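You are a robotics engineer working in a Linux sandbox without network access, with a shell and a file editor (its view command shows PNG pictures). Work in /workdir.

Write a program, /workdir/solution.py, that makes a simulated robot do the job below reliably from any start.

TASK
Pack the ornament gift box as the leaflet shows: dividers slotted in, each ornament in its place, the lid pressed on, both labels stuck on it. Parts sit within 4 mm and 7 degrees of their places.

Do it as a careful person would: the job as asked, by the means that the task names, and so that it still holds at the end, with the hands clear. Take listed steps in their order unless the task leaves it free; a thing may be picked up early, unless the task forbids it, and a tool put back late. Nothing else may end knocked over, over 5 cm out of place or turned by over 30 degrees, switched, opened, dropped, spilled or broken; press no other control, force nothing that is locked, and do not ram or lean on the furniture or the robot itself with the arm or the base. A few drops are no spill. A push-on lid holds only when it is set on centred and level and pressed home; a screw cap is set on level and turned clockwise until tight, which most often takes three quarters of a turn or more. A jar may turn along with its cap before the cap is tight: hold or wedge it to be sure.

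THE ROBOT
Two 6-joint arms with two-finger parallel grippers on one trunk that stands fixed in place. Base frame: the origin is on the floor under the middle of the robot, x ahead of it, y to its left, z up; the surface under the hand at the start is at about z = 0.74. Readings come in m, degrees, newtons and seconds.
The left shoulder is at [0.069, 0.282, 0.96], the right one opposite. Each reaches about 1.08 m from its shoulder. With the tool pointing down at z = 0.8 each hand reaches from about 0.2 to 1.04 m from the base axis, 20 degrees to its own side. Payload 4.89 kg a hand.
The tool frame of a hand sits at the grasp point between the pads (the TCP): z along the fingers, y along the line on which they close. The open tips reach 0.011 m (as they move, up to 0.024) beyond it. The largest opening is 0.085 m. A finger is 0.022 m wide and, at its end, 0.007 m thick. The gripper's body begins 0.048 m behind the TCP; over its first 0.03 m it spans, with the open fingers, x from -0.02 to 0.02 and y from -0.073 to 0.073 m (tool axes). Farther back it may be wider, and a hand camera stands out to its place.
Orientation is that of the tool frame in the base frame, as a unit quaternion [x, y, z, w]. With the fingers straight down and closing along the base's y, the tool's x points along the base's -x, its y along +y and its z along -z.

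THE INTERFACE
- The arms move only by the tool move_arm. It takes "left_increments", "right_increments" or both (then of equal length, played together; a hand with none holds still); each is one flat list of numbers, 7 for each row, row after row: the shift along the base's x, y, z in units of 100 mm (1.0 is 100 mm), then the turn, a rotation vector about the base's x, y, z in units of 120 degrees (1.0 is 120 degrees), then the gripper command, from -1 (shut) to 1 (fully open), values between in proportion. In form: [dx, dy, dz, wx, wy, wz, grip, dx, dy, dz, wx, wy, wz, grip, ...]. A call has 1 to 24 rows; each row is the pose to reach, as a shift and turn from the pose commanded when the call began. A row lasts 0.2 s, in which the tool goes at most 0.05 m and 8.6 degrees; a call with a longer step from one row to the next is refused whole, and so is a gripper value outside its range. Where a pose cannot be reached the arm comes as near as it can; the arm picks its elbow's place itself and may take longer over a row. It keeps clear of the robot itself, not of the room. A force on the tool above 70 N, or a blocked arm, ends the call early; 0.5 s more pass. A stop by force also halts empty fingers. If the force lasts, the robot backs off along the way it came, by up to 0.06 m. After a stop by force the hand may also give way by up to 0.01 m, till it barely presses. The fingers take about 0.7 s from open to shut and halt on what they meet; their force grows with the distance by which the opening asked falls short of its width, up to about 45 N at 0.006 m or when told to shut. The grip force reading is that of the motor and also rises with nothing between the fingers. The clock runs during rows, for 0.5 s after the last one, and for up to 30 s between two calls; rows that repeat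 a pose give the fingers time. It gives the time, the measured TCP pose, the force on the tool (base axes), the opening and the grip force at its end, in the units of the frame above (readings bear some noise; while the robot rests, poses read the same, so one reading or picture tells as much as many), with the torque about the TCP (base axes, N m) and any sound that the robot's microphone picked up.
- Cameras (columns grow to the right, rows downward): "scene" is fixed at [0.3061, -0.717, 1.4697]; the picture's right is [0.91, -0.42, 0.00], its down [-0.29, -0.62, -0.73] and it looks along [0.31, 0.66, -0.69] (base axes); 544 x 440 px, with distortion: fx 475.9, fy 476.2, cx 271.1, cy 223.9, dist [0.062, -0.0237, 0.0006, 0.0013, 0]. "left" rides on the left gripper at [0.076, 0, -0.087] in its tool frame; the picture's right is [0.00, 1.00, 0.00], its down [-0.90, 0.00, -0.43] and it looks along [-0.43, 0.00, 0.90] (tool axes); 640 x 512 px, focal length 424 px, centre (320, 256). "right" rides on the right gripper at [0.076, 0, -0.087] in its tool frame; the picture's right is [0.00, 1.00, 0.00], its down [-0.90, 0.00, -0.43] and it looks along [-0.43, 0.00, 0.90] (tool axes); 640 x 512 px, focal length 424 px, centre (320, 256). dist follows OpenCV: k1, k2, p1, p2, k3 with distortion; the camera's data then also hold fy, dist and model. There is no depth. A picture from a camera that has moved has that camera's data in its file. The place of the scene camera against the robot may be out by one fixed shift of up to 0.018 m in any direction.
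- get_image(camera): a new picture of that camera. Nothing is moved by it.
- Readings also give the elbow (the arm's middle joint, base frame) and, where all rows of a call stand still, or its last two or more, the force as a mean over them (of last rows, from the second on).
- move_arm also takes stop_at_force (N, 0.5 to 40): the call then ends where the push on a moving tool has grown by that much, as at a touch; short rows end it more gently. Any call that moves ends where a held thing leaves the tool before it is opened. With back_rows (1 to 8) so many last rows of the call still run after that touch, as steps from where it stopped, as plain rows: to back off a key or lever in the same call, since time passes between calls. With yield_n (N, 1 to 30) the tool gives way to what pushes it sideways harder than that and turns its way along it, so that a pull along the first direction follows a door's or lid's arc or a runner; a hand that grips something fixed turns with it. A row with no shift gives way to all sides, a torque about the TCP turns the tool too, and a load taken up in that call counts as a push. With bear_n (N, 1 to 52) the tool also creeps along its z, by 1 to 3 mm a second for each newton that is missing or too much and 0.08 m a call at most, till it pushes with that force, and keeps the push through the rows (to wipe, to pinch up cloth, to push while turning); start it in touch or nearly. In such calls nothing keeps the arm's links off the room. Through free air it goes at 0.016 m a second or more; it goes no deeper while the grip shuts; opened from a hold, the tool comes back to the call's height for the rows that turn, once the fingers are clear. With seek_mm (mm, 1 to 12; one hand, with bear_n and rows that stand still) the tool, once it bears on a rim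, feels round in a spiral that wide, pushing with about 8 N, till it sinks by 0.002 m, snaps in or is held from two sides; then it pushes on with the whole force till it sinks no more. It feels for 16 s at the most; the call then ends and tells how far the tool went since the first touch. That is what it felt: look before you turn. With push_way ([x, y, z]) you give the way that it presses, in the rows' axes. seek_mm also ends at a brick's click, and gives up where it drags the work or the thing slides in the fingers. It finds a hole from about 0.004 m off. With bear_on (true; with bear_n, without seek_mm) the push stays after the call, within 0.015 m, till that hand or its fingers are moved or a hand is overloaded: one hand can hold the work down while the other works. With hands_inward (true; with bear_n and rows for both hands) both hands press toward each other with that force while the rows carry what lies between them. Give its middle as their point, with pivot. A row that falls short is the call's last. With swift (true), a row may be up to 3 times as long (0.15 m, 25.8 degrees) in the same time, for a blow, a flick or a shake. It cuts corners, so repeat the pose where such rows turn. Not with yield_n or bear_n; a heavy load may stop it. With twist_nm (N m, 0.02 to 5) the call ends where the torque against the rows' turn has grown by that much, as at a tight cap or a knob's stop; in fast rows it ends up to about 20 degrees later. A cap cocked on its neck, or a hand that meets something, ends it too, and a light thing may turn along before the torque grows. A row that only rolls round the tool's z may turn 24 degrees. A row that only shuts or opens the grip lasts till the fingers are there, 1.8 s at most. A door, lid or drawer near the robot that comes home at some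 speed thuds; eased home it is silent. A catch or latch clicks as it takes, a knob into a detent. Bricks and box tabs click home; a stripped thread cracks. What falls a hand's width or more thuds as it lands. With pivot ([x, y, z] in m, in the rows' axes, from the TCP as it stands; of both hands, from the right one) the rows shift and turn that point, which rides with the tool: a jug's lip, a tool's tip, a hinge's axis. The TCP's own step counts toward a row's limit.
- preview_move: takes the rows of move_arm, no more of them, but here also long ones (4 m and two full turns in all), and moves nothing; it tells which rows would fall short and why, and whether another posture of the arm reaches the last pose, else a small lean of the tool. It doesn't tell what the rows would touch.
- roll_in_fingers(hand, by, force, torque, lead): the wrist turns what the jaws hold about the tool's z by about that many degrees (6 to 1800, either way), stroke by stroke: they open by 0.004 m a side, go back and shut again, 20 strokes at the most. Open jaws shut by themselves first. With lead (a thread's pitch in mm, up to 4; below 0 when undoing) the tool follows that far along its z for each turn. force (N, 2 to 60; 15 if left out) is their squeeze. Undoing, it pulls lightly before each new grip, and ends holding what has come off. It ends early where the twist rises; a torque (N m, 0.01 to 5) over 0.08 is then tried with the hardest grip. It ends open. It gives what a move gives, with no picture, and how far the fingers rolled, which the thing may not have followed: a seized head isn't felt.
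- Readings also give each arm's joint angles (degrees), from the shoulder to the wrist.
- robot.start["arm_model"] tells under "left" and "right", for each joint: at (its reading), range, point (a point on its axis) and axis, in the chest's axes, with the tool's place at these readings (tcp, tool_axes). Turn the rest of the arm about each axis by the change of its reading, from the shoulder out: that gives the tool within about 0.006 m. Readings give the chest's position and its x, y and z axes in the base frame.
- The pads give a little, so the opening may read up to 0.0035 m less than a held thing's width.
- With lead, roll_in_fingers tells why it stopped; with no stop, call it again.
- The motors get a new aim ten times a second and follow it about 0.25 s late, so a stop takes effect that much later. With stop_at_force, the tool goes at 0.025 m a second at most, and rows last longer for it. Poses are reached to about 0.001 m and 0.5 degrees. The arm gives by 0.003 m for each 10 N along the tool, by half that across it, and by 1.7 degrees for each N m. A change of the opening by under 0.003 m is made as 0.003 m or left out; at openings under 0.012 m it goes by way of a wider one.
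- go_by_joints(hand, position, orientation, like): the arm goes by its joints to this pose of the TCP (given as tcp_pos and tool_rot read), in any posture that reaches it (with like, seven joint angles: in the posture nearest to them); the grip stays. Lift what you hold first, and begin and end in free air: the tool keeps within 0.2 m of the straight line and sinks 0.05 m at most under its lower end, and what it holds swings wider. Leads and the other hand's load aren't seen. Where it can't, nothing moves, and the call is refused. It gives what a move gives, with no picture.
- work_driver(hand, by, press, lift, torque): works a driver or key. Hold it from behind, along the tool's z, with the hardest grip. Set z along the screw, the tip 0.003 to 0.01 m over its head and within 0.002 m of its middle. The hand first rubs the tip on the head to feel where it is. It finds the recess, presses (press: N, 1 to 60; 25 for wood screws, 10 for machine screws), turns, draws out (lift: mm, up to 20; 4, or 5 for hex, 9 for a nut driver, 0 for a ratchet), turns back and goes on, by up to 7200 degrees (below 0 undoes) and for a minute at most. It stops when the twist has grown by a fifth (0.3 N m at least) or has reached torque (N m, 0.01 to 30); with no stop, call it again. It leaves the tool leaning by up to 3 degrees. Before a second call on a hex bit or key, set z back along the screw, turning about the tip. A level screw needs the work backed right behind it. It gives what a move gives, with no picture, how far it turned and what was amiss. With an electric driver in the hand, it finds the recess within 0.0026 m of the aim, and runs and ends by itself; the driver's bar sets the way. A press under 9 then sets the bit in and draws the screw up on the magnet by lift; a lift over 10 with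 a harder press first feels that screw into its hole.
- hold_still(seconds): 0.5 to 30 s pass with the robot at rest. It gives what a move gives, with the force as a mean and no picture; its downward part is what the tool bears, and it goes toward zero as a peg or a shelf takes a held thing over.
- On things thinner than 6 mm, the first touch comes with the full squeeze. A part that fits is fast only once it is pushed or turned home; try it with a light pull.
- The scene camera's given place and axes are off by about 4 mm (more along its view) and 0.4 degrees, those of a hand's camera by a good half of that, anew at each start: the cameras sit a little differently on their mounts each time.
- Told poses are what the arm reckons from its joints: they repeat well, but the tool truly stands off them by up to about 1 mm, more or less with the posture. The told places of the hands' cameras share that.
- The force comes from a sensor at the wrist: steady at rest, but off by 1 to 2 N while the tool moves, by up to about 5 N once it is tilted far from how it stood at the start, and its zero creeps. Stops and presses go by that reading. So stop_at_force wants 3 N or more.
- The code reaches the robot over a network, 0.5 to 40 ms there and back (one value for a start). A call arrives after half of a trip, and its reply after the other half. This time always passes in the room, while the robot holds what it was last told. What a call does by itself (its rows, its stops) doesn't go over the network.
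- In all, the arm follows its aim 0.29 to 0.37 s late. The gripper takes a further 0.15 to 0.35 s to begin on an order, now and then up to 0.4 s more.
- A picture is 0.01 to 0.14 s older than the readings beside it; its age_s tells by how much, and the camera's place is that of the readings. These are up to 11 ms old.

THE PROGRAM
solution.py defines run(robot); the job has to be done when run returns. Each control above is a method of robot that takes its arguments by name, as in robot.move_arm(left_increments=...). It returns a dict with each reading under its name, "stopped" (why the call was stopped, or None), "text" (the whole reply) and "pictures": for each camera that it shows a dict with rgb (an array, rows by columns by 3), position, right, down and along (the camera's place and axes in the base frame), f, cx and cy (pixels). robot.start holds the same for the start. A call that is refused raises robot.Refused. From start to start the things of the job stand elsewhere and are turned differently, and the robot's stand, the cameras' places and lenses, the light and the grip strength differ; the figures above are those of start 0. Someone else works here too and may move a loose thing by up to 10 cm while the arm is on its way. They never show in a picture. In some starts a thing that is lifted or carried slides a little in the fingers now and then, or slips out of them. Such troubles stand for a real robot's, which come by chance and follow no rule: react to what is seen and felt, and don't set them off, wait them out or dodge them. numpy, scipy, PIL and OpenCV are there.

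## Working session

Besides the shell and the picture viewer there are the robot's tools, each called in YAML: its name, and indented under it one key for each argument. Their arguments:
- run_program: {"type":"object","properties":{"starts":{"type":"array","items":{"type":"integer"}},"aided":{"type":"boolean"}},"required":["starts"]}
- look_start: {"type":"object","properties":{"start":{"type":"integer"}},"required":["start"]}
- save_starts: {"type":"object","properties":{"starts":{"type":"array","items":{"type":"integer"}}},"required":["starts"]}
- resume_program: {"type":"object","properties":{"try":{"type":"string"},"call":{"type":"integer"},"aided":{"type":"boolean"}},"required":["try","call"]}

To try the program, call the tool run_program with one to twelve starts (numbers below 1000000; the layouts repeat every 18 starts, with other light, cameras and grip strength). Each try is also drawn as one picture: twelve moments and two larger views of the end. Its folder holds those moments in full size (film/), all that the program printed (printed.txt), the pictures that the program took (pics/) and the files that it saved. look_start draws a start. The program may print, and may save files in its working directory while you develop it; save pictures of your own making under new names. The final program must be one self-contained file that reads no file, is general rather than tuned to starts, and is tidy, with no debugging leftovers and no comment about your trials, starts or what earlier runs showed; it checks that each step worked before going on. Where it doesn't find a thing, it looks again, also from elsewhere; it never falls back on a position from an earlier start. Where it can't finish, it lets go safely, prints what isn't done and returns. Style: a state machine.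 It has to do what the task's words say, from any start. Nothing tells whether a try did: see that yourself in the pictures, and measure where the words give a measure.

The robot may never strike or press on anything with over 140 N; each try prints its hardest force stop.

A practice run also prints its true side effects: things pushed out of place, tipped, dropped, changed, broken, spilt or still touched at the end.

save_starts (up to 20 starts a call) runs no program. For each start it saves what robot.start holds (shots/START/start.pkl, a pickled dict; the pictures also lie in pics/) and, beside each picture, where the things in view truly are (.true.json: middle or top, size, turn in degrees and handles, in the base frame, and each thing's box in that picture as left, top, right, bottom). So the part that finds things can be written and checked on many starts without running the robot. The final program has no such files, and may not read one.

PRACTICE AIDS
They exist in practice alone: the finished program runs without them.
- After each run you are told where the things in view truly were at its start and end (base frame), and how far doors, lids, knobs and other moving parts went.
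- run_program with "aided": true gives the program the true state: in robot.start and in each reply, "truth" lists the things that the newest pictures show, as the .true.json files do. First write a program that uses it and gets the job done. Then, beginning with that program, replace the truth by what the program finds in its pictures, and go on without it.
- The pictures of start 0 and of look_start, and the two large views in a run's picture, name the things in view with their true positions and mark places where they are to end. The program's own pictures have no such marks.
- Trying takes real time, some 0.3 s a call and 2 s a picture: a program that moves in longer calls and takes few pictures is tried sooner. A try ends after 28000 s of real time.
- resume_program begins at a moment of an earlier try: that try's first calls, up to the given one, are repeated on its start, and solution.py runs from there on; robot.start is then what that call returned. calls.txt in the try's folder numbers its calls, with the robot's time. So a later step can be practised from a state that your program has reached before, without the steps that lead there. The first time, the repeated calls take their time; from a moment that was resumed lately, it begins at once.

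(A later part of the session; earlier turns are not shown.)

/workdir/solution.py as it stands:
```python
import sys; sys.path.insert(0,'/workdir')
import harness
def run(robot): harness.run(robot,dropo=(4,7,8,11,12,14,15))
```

```bash
cd /workdir && wc -l src/*.py && cat sol.sh && cat src/30_arm.py
```

```text
    97 src/10_geometry.py
    95 src/20_view.py
   182 src/25_outline.py
   111 src/26_fixtures.py
   217 src/27_ornaments.py
   117 src/28_fallen.py
   269 src/30_arm.py
   257 src/40_bench.py
   270 src/50_steps.py
   300 src/52_divider.py
   416 src/55_ornament.py
   409 src/60_lid.py
    56 src/70_run.py
  2796 total
#!/bin/sh
# sol.sh 'args'
sh /workdir/build.sh
printf "import sys; sys.path.insert(0,'/workdir')\nimport harness\ndef run(robot): harness.run(robot,$1)\n" > /workdir/solution.py

# ------------------------------------------------------------------ arms

class Trouble(Exception):
    """A step did not go as planned."""


@dataclass
class Pose:
    """A tool pose. At `yaw` the hand camera looks that way and the fingers close across it;
    `lean` tips the fingers toward a level direction by its length in degrees."""
    pos: np.ndarray
    yaw: float
    lean: tuple = (0.0, 0.0, 0.0)

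    @cached_property
    def axes(self):
        return turn([self.lean[1], -self.lean[0], 0.0]) @ spin(self.yaw) @ DOWNWARD

    def shifted(self, shift):
        return replace(self, pos=self.pos + shift)

    def raised(self, height):
        return self.shifted(height * UP)

    def at_height(self, z):
        return replace(self, pos=at_height(self.pos, z))

    def backed(self, distance):
        return self.shifted(-distance * self.axes[:, 2])

    def toward(self, other, share):
        return Pose(self.pos + share * (other.pos - self.pos), self.yaw + share * (other.yaw - self.yaw),
                    np.add(self.lean, share * np.subtract(other.lean, self.lean)))


def pose_from(pos, axes, yaw_near):
    tilt = np.degrees(np.arccos(np.clip(-axes[2, 2], -1, 1)))
    lean = flat(axes[:, 2]) * tilt / (length(axes[:2, 2]) + 1e-9)
    upright = turn([-lean[1], lean[0], 0.0]) @ axes
    return Pose(np.array(pos, float), yaw_near + wrap(bearing(-upright[:, 0]) - yaw_near), lean)


def aimed(target, yaw, distance, lean=(0.0, 0.0, 0.0)):
    """The pose from which the hand camera looks straight at a target."""
    pose = Pose(np.zeros(3), yaw, lean)
    return pose.shifted(target - pose.axes @ (CAMERA_AT + distance * CAMERA_ALONG))


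def tips_at(point, yaw, lean=(0.0, 0.0, 0.0), opening=0.0):
    """The pose that has the middle between the finger tips at a point."""
    return Pose(np.array(point, float), yaw, lean).backed(tip_reach(opening))


def steps_between(start, end, step, angle):
    """Poses from after `start` to `end`, no farther apart than that step and angle."""
    change = np.degrees(Rotation.from_matrix(end.axes @ start.axes.T).magnitude())
    count = int(max(length(end.pos - start.pos) / step, max(change, abs(end.yaw - start.yaw)) / angle)) + 1
    return [start.toward(end, (k + 1) / count) for k in range(count)]


@lru_cache(maxsize=None)
def hand_spheres(opening):
    """The hand as rows of x, y, z and radius in tool axes, a safety margin included."""
    tip, half = tip_reach(opening), opening / 2
    section = [(0, 0), (6.5, 0), (6.5, 6), (13, 8), (13, 16), (0, 12), (13, 26), (13, 36), (24, 44)]
    finger = [(x, half + y * MM, tip - z * MM, 0.002) for x in span(0.011, 0.0055) for y, z in section]
    knuckle = [(x, y, z, 0.012) for x in (-0.011, 0.011) for y, z in (
        (half + 0.02, -0.026), (0.038 + 0.3 * opening, -0.045), (0.053 + 0.13 * opening, -0.064), (0.015, -0.055))]
    side = np.array(finger + knuckle)
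    return np.vstack([side, side * [1, -1, 1, 1], (0, 0, -0.1, 0.048), (0, 0, -0.14, 0.048), (0, 0, -0.19, 0.05),
                      (0.082, 0, -0.1, 0.034), (0.05, 0, -0.12, 0.03), (-0.035, 0, -0.098, 0.032)])


class Arm:
    """One arm with its gripper and camera."""
    UPPER, FORE, SIDE_STEP, WRIST, HAND = 0.425, 0.392, 0.134, 0.1, 0.242

    def __init__(self, robot, name):
        self.robot, self.name = robot, name
        self.side = 1.0 if name == "left" else -1.0
        self.base = np.array([0.06, 0.42 * self.side, 0.96])
        self.reading = robot.start
        self.partner = None
        self.mount = np.zeros(6)
        self.grey = None
        self.asked = 0.085
        self.load = None        # while it carries something: spheres round that, in tool axes
        self.park = Pose(np.array([0.4, 0.35 if name == "left" else -0.46, 1.08]), 0.0)
        self.pose = pose_from(*self._measured(), 0.0)

    def _measured(self):
        quaternion = self.reading[self.name + "_tool_rot"]
        return np.array(self.reading[self.name + "_tcp_pos"]), Rotation.from_quat(quaternion).as_matrix()

    @property
    def opening(self):
        return self.reading[self.name + "_gripper_width"]

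    @property
    def force(self):
        return np.array(self.reading[self.name + "_ft_force"])

    @property
    def actual(self):
        return pose_from(*self._measured(), self.pose.yaw)

    @property
    def holds(self):
        """Whether something keeps the fingers apart."""
        return self.opening > self.asked + 0.0009

    def outward(self, point):
        """The direction from the arm's base to a point."""
        return bearing(np.asarray(point) - self.base)

    def unwound(self, pose):
        """The same pose, its yaw counted as the wrist has to turn to it."""
        return replace(pose, yaw=self.outward(pose.pos) + wrap(pose.yaw - self.outward(pose.pos)))

    def joints(self, pose):
        """Elbow, forearm's end and the two wrist joints at a pose; None if it is out of range."""
        axes = pose.axes
        hand_root = pose.pos - self.HAND * axes[:, 2]
        radius = length(flat(hand_root - self.base))
        if radius < 0.25:
            return None
        ahead = heading(self.outward(hand_root) + self.side * np.degrees(np.arcsin(self.SIDE_STEP / radius)))
        left = np.cross(UP, ahead)
        link = np.cross(axes[:, 2], left)
        if length(link) < 0.3:
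            return None
        link /= length(link)
        roll = np.degrees(np.arctan2(np.cross(axes[:, 0], link) @ axes[:, 2], -link @ axes[:, 0]))
        wrist = hand_root - self.WRIST * link
        forearm_end = wrist + self.side * self.SIDE_STEP * left
        reach = forearm_end - self.base
        distance = length(reach)
        if not 0.17 < distance < self.UPPER + self.FORE - 0.005 or abs(roll) > 170:
            return None
        bend = np.arccos((self.UPPER ** 2 + distance ** 2 - self.FORE ** 2) / (2 * self.UPPER * distance))
        rise = np.arctan2(reach[2], reach @ ahead) + bend
        elbow = self.base + self.UPPER * (np.cos(rise) * ahead + np.sin(rise) * UP)
        return elbow, forearm_end, wrist, hand_root

    def spheres(self, pose, opening):
        """Forearm, hand and load at a pose, as rows of centre and radius; None if out of range."""
        joints = self.joints(pose)
        if joints is None:
            return None
        elbow, forearm_end, wrist, hand_root = joints
        links = np.vstack([np.linspace(elbow, forearm_end, 5), wrist, hand_root])
        hand = hand_spheres(round(opening, 3))
        hand = hand if self.load is None else np.vstack([hand, self.load])
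        return np.vstack([np.c_[links, np.full(len(links), 0.07)],
                          np.c_[pose.pos + hand[:, :3] @ pose.axes.T, hand[:, 3]]])

    def _rows(self, poses, opening):
        rows = []
        for pose in poses:
            change = Rotation.from_matrix(pose.axes @ self.pose.axes.T).as_rotvec(degrees=True)
            rows += [*(pose.pos - self.pose.pos) / 0.1, *change / 120, np.clip(opening / 0.0425 - 1, -1, 1)]
        return {self.name + "_increments": [float(value) for value in rows]}

    def _play(self, poses, opening, **options):
        """One call with a row for each pose. Returns why it stopped early, or None."""
        self.reading = self.partner.reading = self.robot.move_arm(**self._rows(poses, opening), **options)
        start, stopped = self.pose, self.reading["stopped"]
        self.pose, self.asked = poses[-1], opening
        if stopped:
            self.partner.pose, self.pose = self.partner.actual, self.actual
        if stopped and "on the row's line" in stopped:
            self.pose = min(steps_between(start, poses[-1], 0.0002, 5), key=self.distance)
        return stopped

    def distance(self, pose):
        return length(pose.pos - self.reading[self.name + "_tcp_pos"])

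    def reaches(self, *poses):
        """Whether the robot says that it can go through these poses."""
        path = [self.pose, *poses]
        rows = [row for a, b in zip(path, path[1:]) for row in steps_between(a, b, 0.4, 60)]
        try:
            return "every row is in reach" in self.robot.preview_move(**self._rows(rows, self.asked))["text"]
        except self.robot.Refused:
            return False

    def follow(self, *poses, step=0.045, opening=None, rest=1, **options):
        """Goes through the poses in straight lines. Returns why it stopped early, or None."""
        path = [self.pose, *poses]
        rows = [row for a, b in zip(path, path[1:]) for row in steps_between(a, b, step, 7.5)] + path[-1:] * rest
        while rows:
            part, rows = rows[:22], rows[22:]
            stopped = self._play(part, self.asked if opening is None else opening, **options)
            if stopped and "left the tool" in stopped and (self.load is None or self.holds):
                nearest = min(range(len(part)), key=lambda k: length(part[k].pos - self.pose.pos)
                              + 0.002 * abs(part[k].yaw - self.pose.yaw))
                rows = steps_between(self.pose, part[nearest], step, 7.5) + part[nearest + 1:] + rows
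            elif stopped:
                return stopped
        return None

    def go(self, *poses, **options):
        """As `follow`, where nothing should be in the way."""
        stopped = self.follow(*poses, **options)
        if not stopped and self.distance(self.pose) > 0.002:
            stopped = self.follow(self.pose)
        if not stopped and self.distance(self.pose) > 0.002:
            self.pose = self.actual
            stopped = self.follow(poses[-1], step=0.01)
        if stopped:
            raise Trouble(f"the {self.name} arm {stopped.split(';')[0]}")
        if self.distance(self.pose) > 0.004:
            self.pose = self.actual
            raise Trouble(f"the {self.name} arm fell short")

    def touch(self, pose, force, step=0.004):
        """Goes slowly to a pose; True if it met something with that force on the way."""
        stopped = self.follow(pose, step=step, rest=0, stop_at_force=force)
        if stopped and "force" not in stopped:
            raise Trouble(f"the {self.name} arm {stopped.split(';')[0]}")
        return bool(stopped)

    def wipe(self, stroke, force):
        """Goes sideways by a stroke, pressing down with that force, and lifts off."""
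        self.follow(self.pose.shifted(stroke), step=max(0.002, length(stroke) / 20), bear_n=force, push_way=[0, 0, -1])
        self.follow(self.pose.raised(0.05), step=0.012, rest=2)
        self.pose = self.actual

    def grip(self, opening):
        """Sets the fingers; opening them ends the carrying of a load."""
        if opening > self.asked:
            self.load = None
        self._play([self.pose] * 2, opening)

    def squeeze(self, opening, pose):
        """Closes the fingers on something at a pose and waits until they have come to rest."""
        for _ in range(6):
            before = self.opening
            if not self._play(steps_between(self.pose, pose, 0.004, 5)[:20] + [pose], opening) \
                    and abs(self.opening - before) < 0.0004:
                return

    def look(self):
        picture = self.robot.get_image(camera=self.name)["pictures"][self.name]
        return View(picture, self.opening, self.mount, self.grey)


@dataclass
class Hold:
    """How a thing sits in the fingers: the tool's pose in the thing's own frame."""
    tool: Pose

    @staticmethod
    def of(frame, pose):
        return Hold(pose_from(frame.local(pose.pos), frame.axes.T @ pose.axes, pose.yaw - frame.yaw))

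    def pose(self, arm, frame):
        """The tool's pose with the thing at a frame."""
        return arm.unwound(pose_from(frame.place(self.tool.pos), frame.axes @ self.tool.axes, 0.0))

    def frame(self, pose):
        """Where the thing is, with the tool at a pose."""
        axes = pose.axes @ self.tool.axes.T
        return frame_from(pose.pos - axes @ self.tool.pos, axes)

    def load(self, points, radius):
        """Spheres round these points of the thing, in tool axes."""
        return np.c_[(np.asarray(points) - self.tool.pos) @ self.tool.axes, np.full(len(points), radius)]
```

```bash
cd /workdir && cat src/40_bench.py
```

```text
# ------------------------------------------------------------------ the workplace

CRUISE = 0.88
OPEN = 0.085
WORLD = Frame(np.zeros(3), 0.0)


def block(frame, middle, half, rounding=0.0, rise=0.0):
    """An obstacle: a box with rounded edges, its +x end raised by `rise` degrees."""
    return np.r_[frame.place(middle), (spin(frame.yaw) @ turn([0.0, -rise, 0.0])).ravel(), half, rounding]


def clearance(blocks, spheres):
    """The least gap between some blocks and some spheres."""
    if spheres is None:
        return -np.inf
    local = (spheres[:, :3] - blocks[:, None, :3]) @ blocks[:, 3:12].reshape(-1, 3, 3)
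    beyond = np.abs(local) - blocks[:, None, 12:15]
    distance = np.linalg.norm(np.maximum(beyond, 0), axis=-1) + np.minimum(beyond.max(-1), 0)
    return float((distance - blocks[:, 15:] - spheres[:, 3]).min())


class Bench:
    """The two arms and all that is known of the table."""
    SURVEY = [("right", 0.55, -0.36), ("left", 0.48, 0.3), ("left", 0.86, 0.3),
              ("right", 0.88, -0.36), ("right", 0.82, -0.03), ("right", 0.48, -0.03)]

    def __init__(self, robot):
        self.arms = {name: Arm(robot, name) for name in ("left", "right")}
        self.arm = self.arms["right"]       # the one at work
        self.arm.partner, self.arms["left"].partner = self.arms["left"], self.arm
        self.tray = self.rack = self.leaflet = self.dispenser = self.lid = self.left_wall = None
        self.racked = list(RACK)
        self.slotted = []                   # half length and place of the dividers in the tray
        self.things = []                    # ornaments that are not packed
        self.packed = []                    # places in the tray that are filled
        self.views = []                     # of the last survey
        self.surveys = 0
        self.label_turn = None              # which way round the labels go on

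    # ---- obstacles

    def leaflet_block(self):
        return block(self.leaflet, LEAFLET_RISE / 2 + (0.05, 0, -0.031), (0.157, 0.212, 0.06), rise=58.3)

    def room(self, arm, other_at=None):
        """The tall obstacles for an arm; the other arm is parked unless its pose is given."""
        other = arm.partner
        spheres = other.spheres(other_at or other.park, 0.0)
        return np.array([block(WORLD, (0.0, 0, 0.4), (0.15, 0.6, 0.41)), self.leaflet_block(),
                         block(WORLD, (0.6, self.left_wall + 0.5, 1), (1, 0.5, 1)),
                         block(self.leaflet, (0.7, 0, 0), (0.5, 1, 1))]
                        + [block(WORLD, s[:3], (0, 0, 0), s[3]) for s in spheres if s[3] > 0.01])

    def boxes(self, but=None):
        """Frame, middle and half sizes of the rack, the tray's floor and walls, and the dividers that stand in them."""
        rack = [(self.rack, (0, 0, -0.035), (0.053, 0.044, 0.007))]
        rack += [(self.rack, (0, slot[1], -0.018), (slot[0], 0.0015, 0.018)) for slot in self.racked if slot is not but]
        tray = [(self.tray, (0, 0, -0.042), (0.112, 0.082, 0.001))]
        tray += [(self.tray, (x, 0, -0.022), (0.0015, 0.082, 0.022)) for x in (-0.1105, 0.1105)]
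        tray += [(self.tray, (0, y, -0.022), (0.112, 0.0015, 0.022)) for y in (-0.0805, 0.0805)]
        tray += [(self.in_tray(place), (0, 0, -0.018), (half, 0.0015, 0.018)) for half, place in self.slotted]
        return rack * (but is not self.rack) + tray * (but is not self.tray)

    def clutter(self, but=None, level=TABLE):
        """The table, taken to be at that level, and the low things on it."""
        blocks = [block(WORLD, (0.6, 0, level - 0.101), (1, 1, 0.1)),
                  block(self.dispenser, (-0.012, 0, -0.02), (0.04, 0.06, 0.02))]
        blocks += [block(*box) for box in self.boxes(but)]
        if self.lid and self.lid is not but:
            blocks += [block(self.lid, (0, 0, -0.015), (0.114, 0.084, 0.015)),
                       block(self.lid, (0, 0, 0), (0, 0, 0), 0.024)]
        for thing in self.things + [Thing(kind, self.in_tray(place)) for kind, place in self.packed]:
            half_length, radius = SHAPES[thing.kind].half[:2]
            core = 0.0 if thing.kind in BALLS else max(half_length - 0.75 * radius, 0.0)
            if thing is not but:
                blocks.append(block(thing.frame, (0, 0, 0), (core, 0, 0), radius))
        return np.array(blocks)

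    def is_over_tray(self, point, margin=0.0):
        return bool((np.abs(self.tray.local(point)[:2]) < np.add((0.112, 0.082), margin)).all())

    def in_tray(self, place):
        """The frame at (x, y, height over the tray's floor, yaw) of the tray."""
        return Frame(at_height(self.tray.place((place[0], place[1], 0.0)), FLOOR + place[2]), self.tray.yaw + place[3])

    # ---- moving

    def route(self, arm, goal, blocks, start=None):
        """Poses that take an arm clear over the table to a goal; None if there are none."""
        start = start or arm.pose

        def gap(pose):
            return clearance(blocks, arm.spheres(pose, arm.asked))

        def is_free(a, b):
            return all(gap(pose) >= least for pose in steps_between(a, b, 0.025, 15))

        def ways_up(pose):
            raised = [pose.at_height(max(pose.pos[2], z)).shifted(-pull * heading(arm.outward(pose.pos)))
                      for z, pull in ((CRUISE, 0), (CRUISE, 0.03), (CRUISE, 0.07), (0.95, 0), (0.95, 0.1), (1.03, 0.18))]
            return (top for top in raised if is_free(pose, top))

        least = min(0.0, gap(goal), max(gap(start), -0.05)) - MM
        if least == -np.inf:
            return None
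        for via in ([], [arm.park.at_height(0.98).shifted((0.1, -0.1 * arm.side, 0))]):
            for first in ways_up(start):
                for last in ways_up(goal):
                    path = [first, *via, last]
                    if all(is_free(a, b) for a, b in zip(path, path[1:])):
                        return path + [goal]
        return None

    def make_way(self, arm):
        """Parks the other arm."""
        other = arm.partner
        if length(other.pose.pos - other.park.pos) > 0.01:
            self.travel(other, other.park, arm.pose)

    def travel(self, arm, goal, other_at=None, **options):
        """Takes an arm to a pose, after parking the other one unless that stays at `other_at`."""
        if other_at is None:
            self.make_way(arm)
        self.arm = arm
        path = self.route(arm, goal, np.vstack([self.room(arm, other_at), self.clutter()]))
        if path is None:
            raise Trouble(f"the {arm.name} arm has no free way")
        arm.go(*path, **options)

    def is_free(self, arm, poses, opening, blocks):
        return all(clearance(blocks, arm.spheres(pose, opening)) >= 0 for pose in poses)

    def nearer_first(self, point):
        return sorted(self.arms.values(), key=lambda arm: length(arm.base - point) - 0.1 * (arm is self.arm))

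    # ---- looking

    def viewpoints(self, arm, point, distance, slant=0.0, yaws=None):
        """Free poses from which an arm sees a point; first those that look down at it with that slant."""
        blocks = np.vstack([self.room(arm), self.clutter()])
        yaws = arm.outward(point) + span(150, 30) if yaws is None else yaws
        choices = [(abs(25 + pitch - slant) + 0.06 * abs(yaw - arm.pose.yaw), yaw, pitch)
                   for yaw in yaws for pitch in (-22, -10, 0, 12, 25, 38)]
        for _, yaw, pitch in sorted(choices):
            pose = arm.unwound(aimed(point, yaw, distance, pitch * heading(yaw)))
            if self.is_free(arm, [pose], OPEN, blocks):
                yield pose

    def look_at(self, point, distance=0.22, arm=None, **options):
        """A close picture of a point, taken with an empty hand."""
        for arm in [arm] if arm else self.nearer_first(point):
            for pose in self.viewpoints(arm, point, distance, **options):
                if self.route(arm, pose, self.room(arm)):
                    self.travel(arm, pose, opening=OPEN, rest=2)
                    return arm.look()
        raise Trouble("no arm can look there")

    def look_round(self, point, turned=0.0):
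        """Slanting pictures of a point from four sides, as far as the arms can go."""
        arm, views = self.nearer_first(point)[0], []
        for yaw in arm.outward(point) + wrap(turned, 90) / 2 + np.array([-135, -45, 45, 135]):
            with suppress(Trouble):
                views.append(self.look_at(point, 0.32, arm, slant=28, yaws=yaw + span(30, 15)))
        return views

    def survey(self):
        """Pictures of the whole table from high up, each time from somewhat other places."""
        shift = 0.05 * heading(140 * self.surveys) * (self.surveys > 0)
        views = {name: [] for name in self.arms}
        for arm in (self.arm, self.arm.partner):
            if self.rack:
                self.travel(arm, arm.park, arm.partner.pose)
            arm.go(arm.pose.at_height(max(arm.pose.pos[2], 1.08)), opening=0.0 if self.surveys % 2 else OPEN)
        for (name, x, y), (next_name, *_) in zip(self.SURVEY, self.SURVEY[1:] + self.SURVEY[1:2]):
            arm = self.arms[name]
            poses = [aimed((x, y, TABLE) + shift * (1, 0.4, 0), 0.0, 0.48, (lean, 0.0, 0.0)) for lean in range(-20, 20, 4)]
            arm.go(next(pose for pose in poses if arm.joints(pose.raised(0.01))), rest=2)
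            views[name].append(arm.look())
            if name != next_name:
                arm.go(arm.park)
        for name, arm in self.arms.items():
            arm.grey = table_grey(views[name]) if arm.grey is None else arm.grey
            for view in views[name]:
                view.grey = arm.grey
        self.views = views["right"] + views["left"]
        self.surveys += 1

    def is_on_table(self, pos, view):
        """Not if what is seen there is printed on the leaflet or off the table."""
        sight = np.c_[np.linspace(view.pos, pos, 40), np.zeros(40)]
        return (clearance(self.leaflet_block()[None], sight) > 0 and pos[1] < self.left_wall
                and -0.62 < self.leaflet.local(pos)[0] < 0.2)

    def is_ornament(self, thing, view):
        """Not if it is the lid's bow or already packed."""
        pos = thing.frame.pos
        taken = [self.in_tray(place).pos for _, place in self.packed]
        taken += [view.on_level(view.project(self.lid.pos + 0.012 * UP), pos[2])] if self.lid else []
        return self.is_on_table(pos, view) and all(length(flat(pos - p)) > 0.02 for p in taken)

    def note(self, view):
        """Brings the list of ornaments up to date with a picture."""
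        spotted = [thing for thing in spot_ornaments(view) if self.is_ornament(thing, view)]

        def same(a, b):
            reach = SHAPES[a.kind].half[0] * (0.8 if max(a.blur, b.blur) > 1 else 0.3) + 0.012
            return SHAPES[a.kind].colour == SHAPES[b.kind].colour and length(flat(a.frame.pos - b.frame.pos)) < reach

        for old in list(self.things):
            new = next((thing for thing in spotted if same(old, thing)), None)
            if new and new.blur > old.blur + 0.1:
                spotted.remove(new)
            elif new or (view.sees(old.extent()).all() and length(view.pos - old.frame.pos) < old.blur + 0.1):
                self.things.remove(old)
        self.things += spotted

    def track_tray(self, *views, reach=0.005):
        """Measures the tray anew; False unless the pictures show it about where it was."""
        _, frame = home_in(views, TRAY_FINE, self.tray, reach, 400 * reach)
        share, frame = fit_outline(views, TRAY_FINE, frame, both_ways=True)
        if share > 0.3:
            self.tray = frame
        return share > 0.3

    def measure_tray(self, arm):
        """Measures the tray from straight above, with an empty hand."""
        if not self.track_tray(self.look_at(self.tray.pos, 0.28, arm, slant=10)):
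            self.refind_tray(arm)

    def refind_tray(self, arm):
        """Looks for the tray round its last place, with whatever the hand holds."""
        views = []
        for pose in itertools.islice(self.viewpoints(arm, self.tray.pos, 0.36, slant=15), 0, 8, 4):
            self.travel(arm, pose, rest=2)
            views.append(arm.look())
        spots = self.tray.pos + corners(span(0.14, 0.01), span(0.14, 0.01), (0.0,))
        score, frame = scan(views, TRAY_ROUGH, spots, self.tray.yaw + span(85, 5), 0.01)
        if score < 0.3:
            raise Trouble("the tray is not to be seen")
        self.tray = fit_outline(views, TRAY_FINE, home_in(views, TRAY_FINE, frame, 0.004, 2.0)[1])[1]

    def free_spots(self):
        """Bare places on the table where a thing can be put down for a while."""
        spots = corners(np.arange(max(0.34, self.leaflet.pos[0] - 0.52), 0.85, 0.03), np.arange(-0.4, 0.4, 0.03), (TABLE,))
        around = corners(span(0.045, 0.015), span(0.045, 0.015), (0.0,))
        blocks = np.vstack([self.clutter()[1:], self.leaflet_block()])
        bare = []
        for spot in spots:
            kraft = [v.lookup(v.colours["kraft"], v.project(spot + around)).mean()
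                     for v in self.views if v.sees(spot + around).all()]
            gap = clearance(blocks, np.r_[spot + 0.015 * UP, 0.0][None])
            if kraft and min(kraft) < 0.03 and gap > 0.065:
                bare.append((length(spot - self.tray.pos) - 4 * min(gap, 0.1), tuple(spot)))
        return [np.array(spot) for _, spot in sorted(bare)]
```

```bash
cd /workdir && cat src/50_steps.py && cat src/70_run.py
```

```text
# ------------------------------------------------------------------ the steps of the job

class State(Enum):
    FIND = "find"           # measure the part from close by
    SEARCH = "search"       # look over the whole table again
    PICK = "pick"
    MAKE_ROOM = "make_room"  # drag it to where the fingers can get round it
    TURN_UP = "turn_up"     # roll it until the right side is up
    SET_ASIDE = "set_aside"  # put it down where it can be taken in a better way
    HAND_OVER = "hand_over"
    PLACE = "place"
    CHECK = "check"
    CORRECT = "correct"
    RECOVER = "recover"
    WAIT = "wait"           # for an earlier step, which has to be done again
    DONE = "done"


@dataclass
class Move:
    """How a part is to be taken and held; with `aside`, it goes there instead of to its place."""
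    arm: Arm
    pick: Pose
    opening: float
    hold: Hold
    aside: Frame = None
    turn: float = 0.0       # of a part that fits both ways round


class Step:
    """One step of the leaflet. Each state is a method that returns the next state."""
    vital = True            # the later steps make no sense without it

    def __init__(self, bench, name):
        self.bench, self.name = bench, name
        self.move = None
        self.over = False
        self.flaw = None    # what is amiss with it although it is over
        self.visits = Counter()

    def search(self):
        self.bench.survey()
        for view in self.bench.views:
            self.bench.note(view)
        return State.FIND

    def recover(self):
        arm = self.bench.arm
        if arm.pose.pos[2] < CRUISE - 0.03:
            arm.follow(arm.pose.backed(0.05), step=0.015)
        if arm.load is not None and arm.holds:
            return State.PLACE
        arm.load = None
        return State.CHECK

    def judge(self, distance, angle):
        """Notes it if the part is too far from its place, in millimetres or degrees."""
        if distance > 4 or abs(angle) > 7:
            self.flaw = f"it seems to be {distance:.0f} mm and {abs(angle):.0f} degrees off its place"

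    def let_go(self):
        """Puts down whatever is still held, on a bare part of the table."""
        bench = self.bench
        arm = next((arm for arm in bench.arms.values() if arm.load is not None and arm.holds), None)
        if arm is None:
            return
        hold = Hold.of(Frame(arm.pose.pos, 0.0), arm.pose)
        blocks = np.vstack([bench.room(arm), bench.clutter()[1:]])
        for spot, yaw in itertools.product(bench.free_spots(), sorted(span(180, 30), key=abs)):
            low = hold.pose(arm, Frame(spot + 0.026 * UP, yaw))
            if bench.is_free(arm, [low], arm.opening + 0.01, blocks) and self.can_go(arm, low.at_height(CRUISE)):
                bench.travel(arm, low.at_height(CRUISE))
                arm.touch(low, 4)
                arm.grip(arm.opening + 0.01)
                arm.go(arm.pose.backed(0.05), step=0.012)
                return
        raise Trouble("there is no room to put it down")

    def grasp_gap(self, arm, pick, opening, width, blocks):
        """How freely a hand can come down to a pick and close there."""
        return min(clearance(blocks, arm.spheres(pose, fingers)) for pose, fingers in (
            (pick, opening), (pick, width), (pick.backed(0.02), opening), (pick.backed(0.05), OPEN)))

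    def can_go(self, arm, *goals):
        """Whether an arm can go to these poses one after the other."""
        path = [arm.pose]
        for goal in goals:
            way = self.bench.route(arm, goal, self.bench.room(arm), path[-1])
            if way is None:
                return False
            path += way
        return True

    def hover(self):
        """Takes the open hand to just over the pick, and a picture from there."""
        self.bench.travel(self.move.arm, self.move.pick.backed(0.05), opening=OPEN, rest=2)
        return self.move.arm.look()

    def come_down(self):
        """Goes on from `hover` to the pick."""
        arm, pick = self.move.arm, self.move.pick
        arm.grip(self.move.opening)
        arm.go(pick.backed(0.035), rest=0)
        if arm.touch(pick, 6) and length(arm.pose.pos - pick.pos) > 0.0045:
            raise Trouble("the fingers met something on the way down")

    def take(self, squeeze, widths, points, radius):
        """Grips the part, which has spheres of that radius round its points."""
        arm = self.move.arm
        arm.squeeze(squeeze, self.move.pick)
        if not arm.holds and squeeze - 0.003 > widths[0]:
            arm.squeeze(squeeze - 0.0032, self.move.pick)
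        if not (arm.holds and widths[0] < arm.opening < widths[1]):
            found = arm.opening
            arm.grip(self.move.opening)
            raise Trouble(f"the fingers closed to {found / MM:.1f} mm")
        arm.load = self.move.hold.load(points, radius)

    def lift(self):
        self.move.arm.go(self.move.pick.backed(0.06), step=0.012, rest=0)

    def show_tray(self, pose, **options):
        """Carries the part to a pose over the tray and measures the tray from there."""
        arm = self.move.arm
        self.bench.travel(arm, pose, rest=2, **options)
        if not arm.holds:
            raise Trouble("it has slipped out of the fingers")
        view = arm.look()
        if not self.bench.track_tray(view):
            arm.go(pose.shifted(-0.05 * heading(pose.yaw)), rest=2)
            behind = arm.look()
            arm.go(pose)
            if not self.bench.track_tray(view, behind):
                self.bench.refind_tray(arm)
                raise Trouble("the tray was not where it had been")
        return view

    def roomy_shifts(self, body, spine, blocks, reach):
        """Level shifts of a thing, given as points, that leave more room round some point of its spine; the best first."""
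        blocks = blocks[blocks[:, 2] + blocks[:, 14] + blocks[:, 15] > body[:, 2].min() + 0.003]
        body = np.c_[body, np.zeros(len(body))]

        def room(shift):
            return min(0.055, max(clearance(blocks, np.r_[point + shift, 0.0][None]) for point in spine))

        least, shifts = min(clearance(blocks, body), 0.0) - 0.0015, []
        for way in bearing(spine[-1] - spine[0]) + np.arange(0, 360, 15):
            for distance in np.arange(0.004, reach, 0.004):
                shift = distance * heading(way)
                if clearance(blocks, body + np.r_[shift, 0.0]) < least:
                    break
                shifts.append((room(shift) - 0.1 * distance, shift))
        return [shift for gain, shift in sorted(shifts, key=lambda s: -s[0]) if gain > room(0.0)]

    def drag(self, point, yaw, stroke, hold_tray, but=None):
        """Sets the shut finger tips down at a point, on a thing or behind it, and draws them sideways so that it
        slides or rolls along. False if the arms cannot do it."""
        bench = self.bench
        for lean, arm, twist in itertools.product((0, 20), bench.nearer_first(point), (0, 180)):
            blocks = np.vstack([bench.room(arm), bench.clutter(but)[1:]])
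            start = arm.unwound(tips_at(point, yaw + twist, lean * heading(arm.outward(point))))
            path = [start.raised(0.003).shifted(share * stroke) for share in np.linspace(0, 1, 8)]
            if not (bench.is_free(arm, path + [path[0].raised(0.02)], 0.0, blocks)
                    and self.can_go(arm, start.raised(0.025))):
                continue
            holding = hold_tray and self.holding_tray(arm, [path[0], path[-1], path[-1].raised(0.05)])
            if holding is None:
                continue
            bench.travel(arm, start.raised(0.025), opening=0.0, rest=3)
            arm.touch(start.raised(-0.006), 3, step=0.002)
            if holding:
                bench.travel(arm.partner, holding.raised(0.01), arm.pose, opening=0.0, rest=3)
                self.press(arm.partner)
            arm.wipe(stroke, 4)
            if holding:
                arm.partner.follow(holding.raised(0.05), step=0.01)
            bench.arm = arm
            return True
        return False

    def draw_tray_from(self, point):
        """Slides the tray a little away from a point beside it. False if there is no room for that."""
        bench, tray = self.bench, self.bench.tray
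        inward = np.clip(tray.local(point), (-0.11, -0.08, 0), (0.11, 0.08, 0)) - flat(tray.local(point))
        body = tray.place(corners(span(0.112, 0.014), span(0.082, 0.0137), (-0.035,)))
        blocks = np.vstack([bench.clutter(but=tray)[1:], bench.leaflet_block()])
        for distance, way in itertools.product((0.035, 0.018), (0, 30, -30, 55, -55)):
            stroke = distance * heading(tray.yaw + bearing(inward) + way)
            if clearance(blocks, np.c_[body + stroke, np.zeros(len(body))]) > 0.006:
                for cell in tray.place(corners((0.0,), (-0.04, 0.04), (FLOOR - RIM,))):
                    if self.drag(cell - stroke / 2, tray.yaw + 90, stroke, False):
                        bench.tray = replace(tray, pos=tray.pos + stroke)
                        return True
        return False

    def holding_tray(self, arm, poses):
        """A pose in which the other hand has its finger tips on the tray's rim, clear of an arm at these poses."""
        bench, other = self.bench, arm.partner
        blocks = np.vstack([bench.room(other, pose) for pose in poses] + [bench.clutter()])
        rim = np.vstack([corners((-0.1105, 0.1105), (-0.04, 0.04), (0.0,)),
                         corners((-0.085, 0.0, 0.085), (-0.0805, 0.0805), (0.0,))])
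        points = sorted(bench.tray.place(rim), key=lambda point: length(point - other.park.pos))
        for lean, point, yaw in itertools.product((0, 20), points, span(135, 45)):
            inward = heading(bearing(poses[0].pos - point))
            pose = other.unwound(tips_at(point, other.outward(point) + yaw, lean * inward))
            if (bench.is_free(other, [pose.raised(0.01), pose.raised(0.05)], 0.0, blocks)
                    and bench.route(other, pose.raised(0.01), blocks, other.park)):
                return pose
        return None

    def press(self, arm):
        """Leans the finger tips on what is under them, with some 15 N."""
        if not arm.touch(arm.pose.raised(-0.02), 8, step=0.002):
            raise Trouble("the fingers met nothing to press on")
        arm.follow(arm.pose.raised(-0.0065), step=0.0015, rest=4)

    def feel_top(self, arm, point, yaw, force):
        """Presses on a point with shut fingers: how much higher than expected it was found."""
        pose = arm.unwound(tips_at(point, yaw))
        self.bench.travel(arm, pose.raised(0.025), opening=0.0, rest=3)
        met = arm.touch(pose.raised(-0.009), force)
        height = arm.actual.pos[2] - pose.pos[2] if met else -np.inf
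        arm.go(pose.raised(0.025), rest=0)
        return height


class Survey(Step):
    """Finds what stands on the table, and each hand camera's error on its mount."""

    def __init__(self, bench):
        super().__init__(bench, "looking over the table")
        self.views = []

    def find(self):
        bench = self.bench
        bench.survey()
        self.views += bench.views
        tray_score, tray = find_tray(self.views)
        leaflet_score, leaflet = find_leaflet(self.views)
        dispenser_score, dispenser = find_dispenser(self.views)
        rack_score, rack = find_rack(self.views, RACK, tray) if tray else (0.0, None)
        if tray_score < 0.25 or min(leaflet_score, dispenser_score, rack_score) < 0.11:
            return State.FIND
        bench.tray, bench.leaflet, bench.dispenser, bench.rack = tray, leaflet, dispenser, rack
        bench.left_wall = find_left_wall(self.views)
        for view in bench.views:
            bench.note(view)
        return State.CHECK

    def check(self):
        bench = self.bench
        for arm in bench.arms.values():
            views = []
            for side, height in ((-80, 0.19), (-80, 0.06), (80, 0.06), (80, 0.19)):
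                yaw = arm.outward(bench.tray.pos) + side
                bench.travel(arm, Pose(bench.tray.pos + height * UP - 0.03 * heading(yaw), yaw), opening=OPEN, rest=2)
                views.append(arm.look())
            shares, frames = zip(*(fit_at_any_depth(view, TRAY_FINE, bench.tray) for view in views))
            mount, frame, error = calibrate(views, TRAY_FINE, frames)
            if min(shares) < 0.55 or error > 0.5 or length(mount[:3]) > 15:
                bench.refind_tray(arm)
                return State.CHECK
            arm.mount, bench.tray = mount, frame
        Lid(bench).measure()
        return State.DONE

    def recover(self):
        return State.FIND


# ------------------------------------------------------------------ the state machine

PATIENCE = {State.SEARCH: 3, State.MAKE_ROOM: 6, State.TURN_UP: 6, State.SET_ASIDE: 6, State.RECOVER: 5}      # visits to a state within one step


def agenda(bench):
    """The steps in the leaflet's order."""
    ornaments = [("pine cone", "cone", 83.7, 24.8, 0), ("yarn ball", "yarn", 84, -24.8, 0),
                 ("gold bauble", "gold", 84.6, -61.3, 0), ("red bauble", "red", 84.6, 61.3, 0),
                 ("cinnamon bundle", "cinnamon", 0, 60.4, 0), ("berry sprig", "sprig", 0, 21.7, 0)]
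    long = Divider(bench, "the long divider", RACK[0], 0.0)
    return [Survey(bench),
            long,
            Divider(bench, "the first short divider", RACK[1], 0.0573, long),
            Divider(bench, "the second short divider", RACK[2], -0.0573, long),
            *(Ornament(bench, f"the {which} {name}", kind, sign * x, sign * y, yaw + 90 - 90 * sign)
              for name, kind, x, y, yaw in ornaments for which, sign in (("first", 1), ("second", -1))),
            Lid(bench),
            Label(bench, "the price label", 0),
            Label(bench, "the caution label", 1)]


def carry_out(step):
    """Runs a step from state to state, until it is done, has to wait or is given up. False if it is given up."""
    state, reason = State.FIND, "it was not found"
    while state not in (State.DONE, State.WAIT):
        step.visits[state] += 1
        if step.visits[state] > PATIENCE.get(state, 10):
            step.over, step.flaw = True, reason
            return False
        try:
            state = getattr(step, state.value)()
        except Trouble as trouble:
            reason, state = str(trouble), State.RECOVER
            print(f"{step.name}: {reason}")
    step.over = state is State.DONE
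    return True


def run(robot):
    bench = Bench(robot)
    steps = agenda(bench)
    while step := next((step for step in steps if not step.over), None):
        if not carry_out(step):
            with suppress(Trouble):
                step.let_go()
            if step.vital:
                break
    for arm in (bench.arm, bench.arm.partner):
        with suppress(Trouble):
            if arm.pose.pos[2] < arm.park.pos[2] - 0.05:
                bench.travel(arm, arm.park, arm.partner.pose)
    undone = [f"{step.name} ({step.flaw or 'not begun'})" for step in steps if step.flaw or not step.over]
    print("Not done: " + "; ".join(undone) if undone else "The box is packed.")
```

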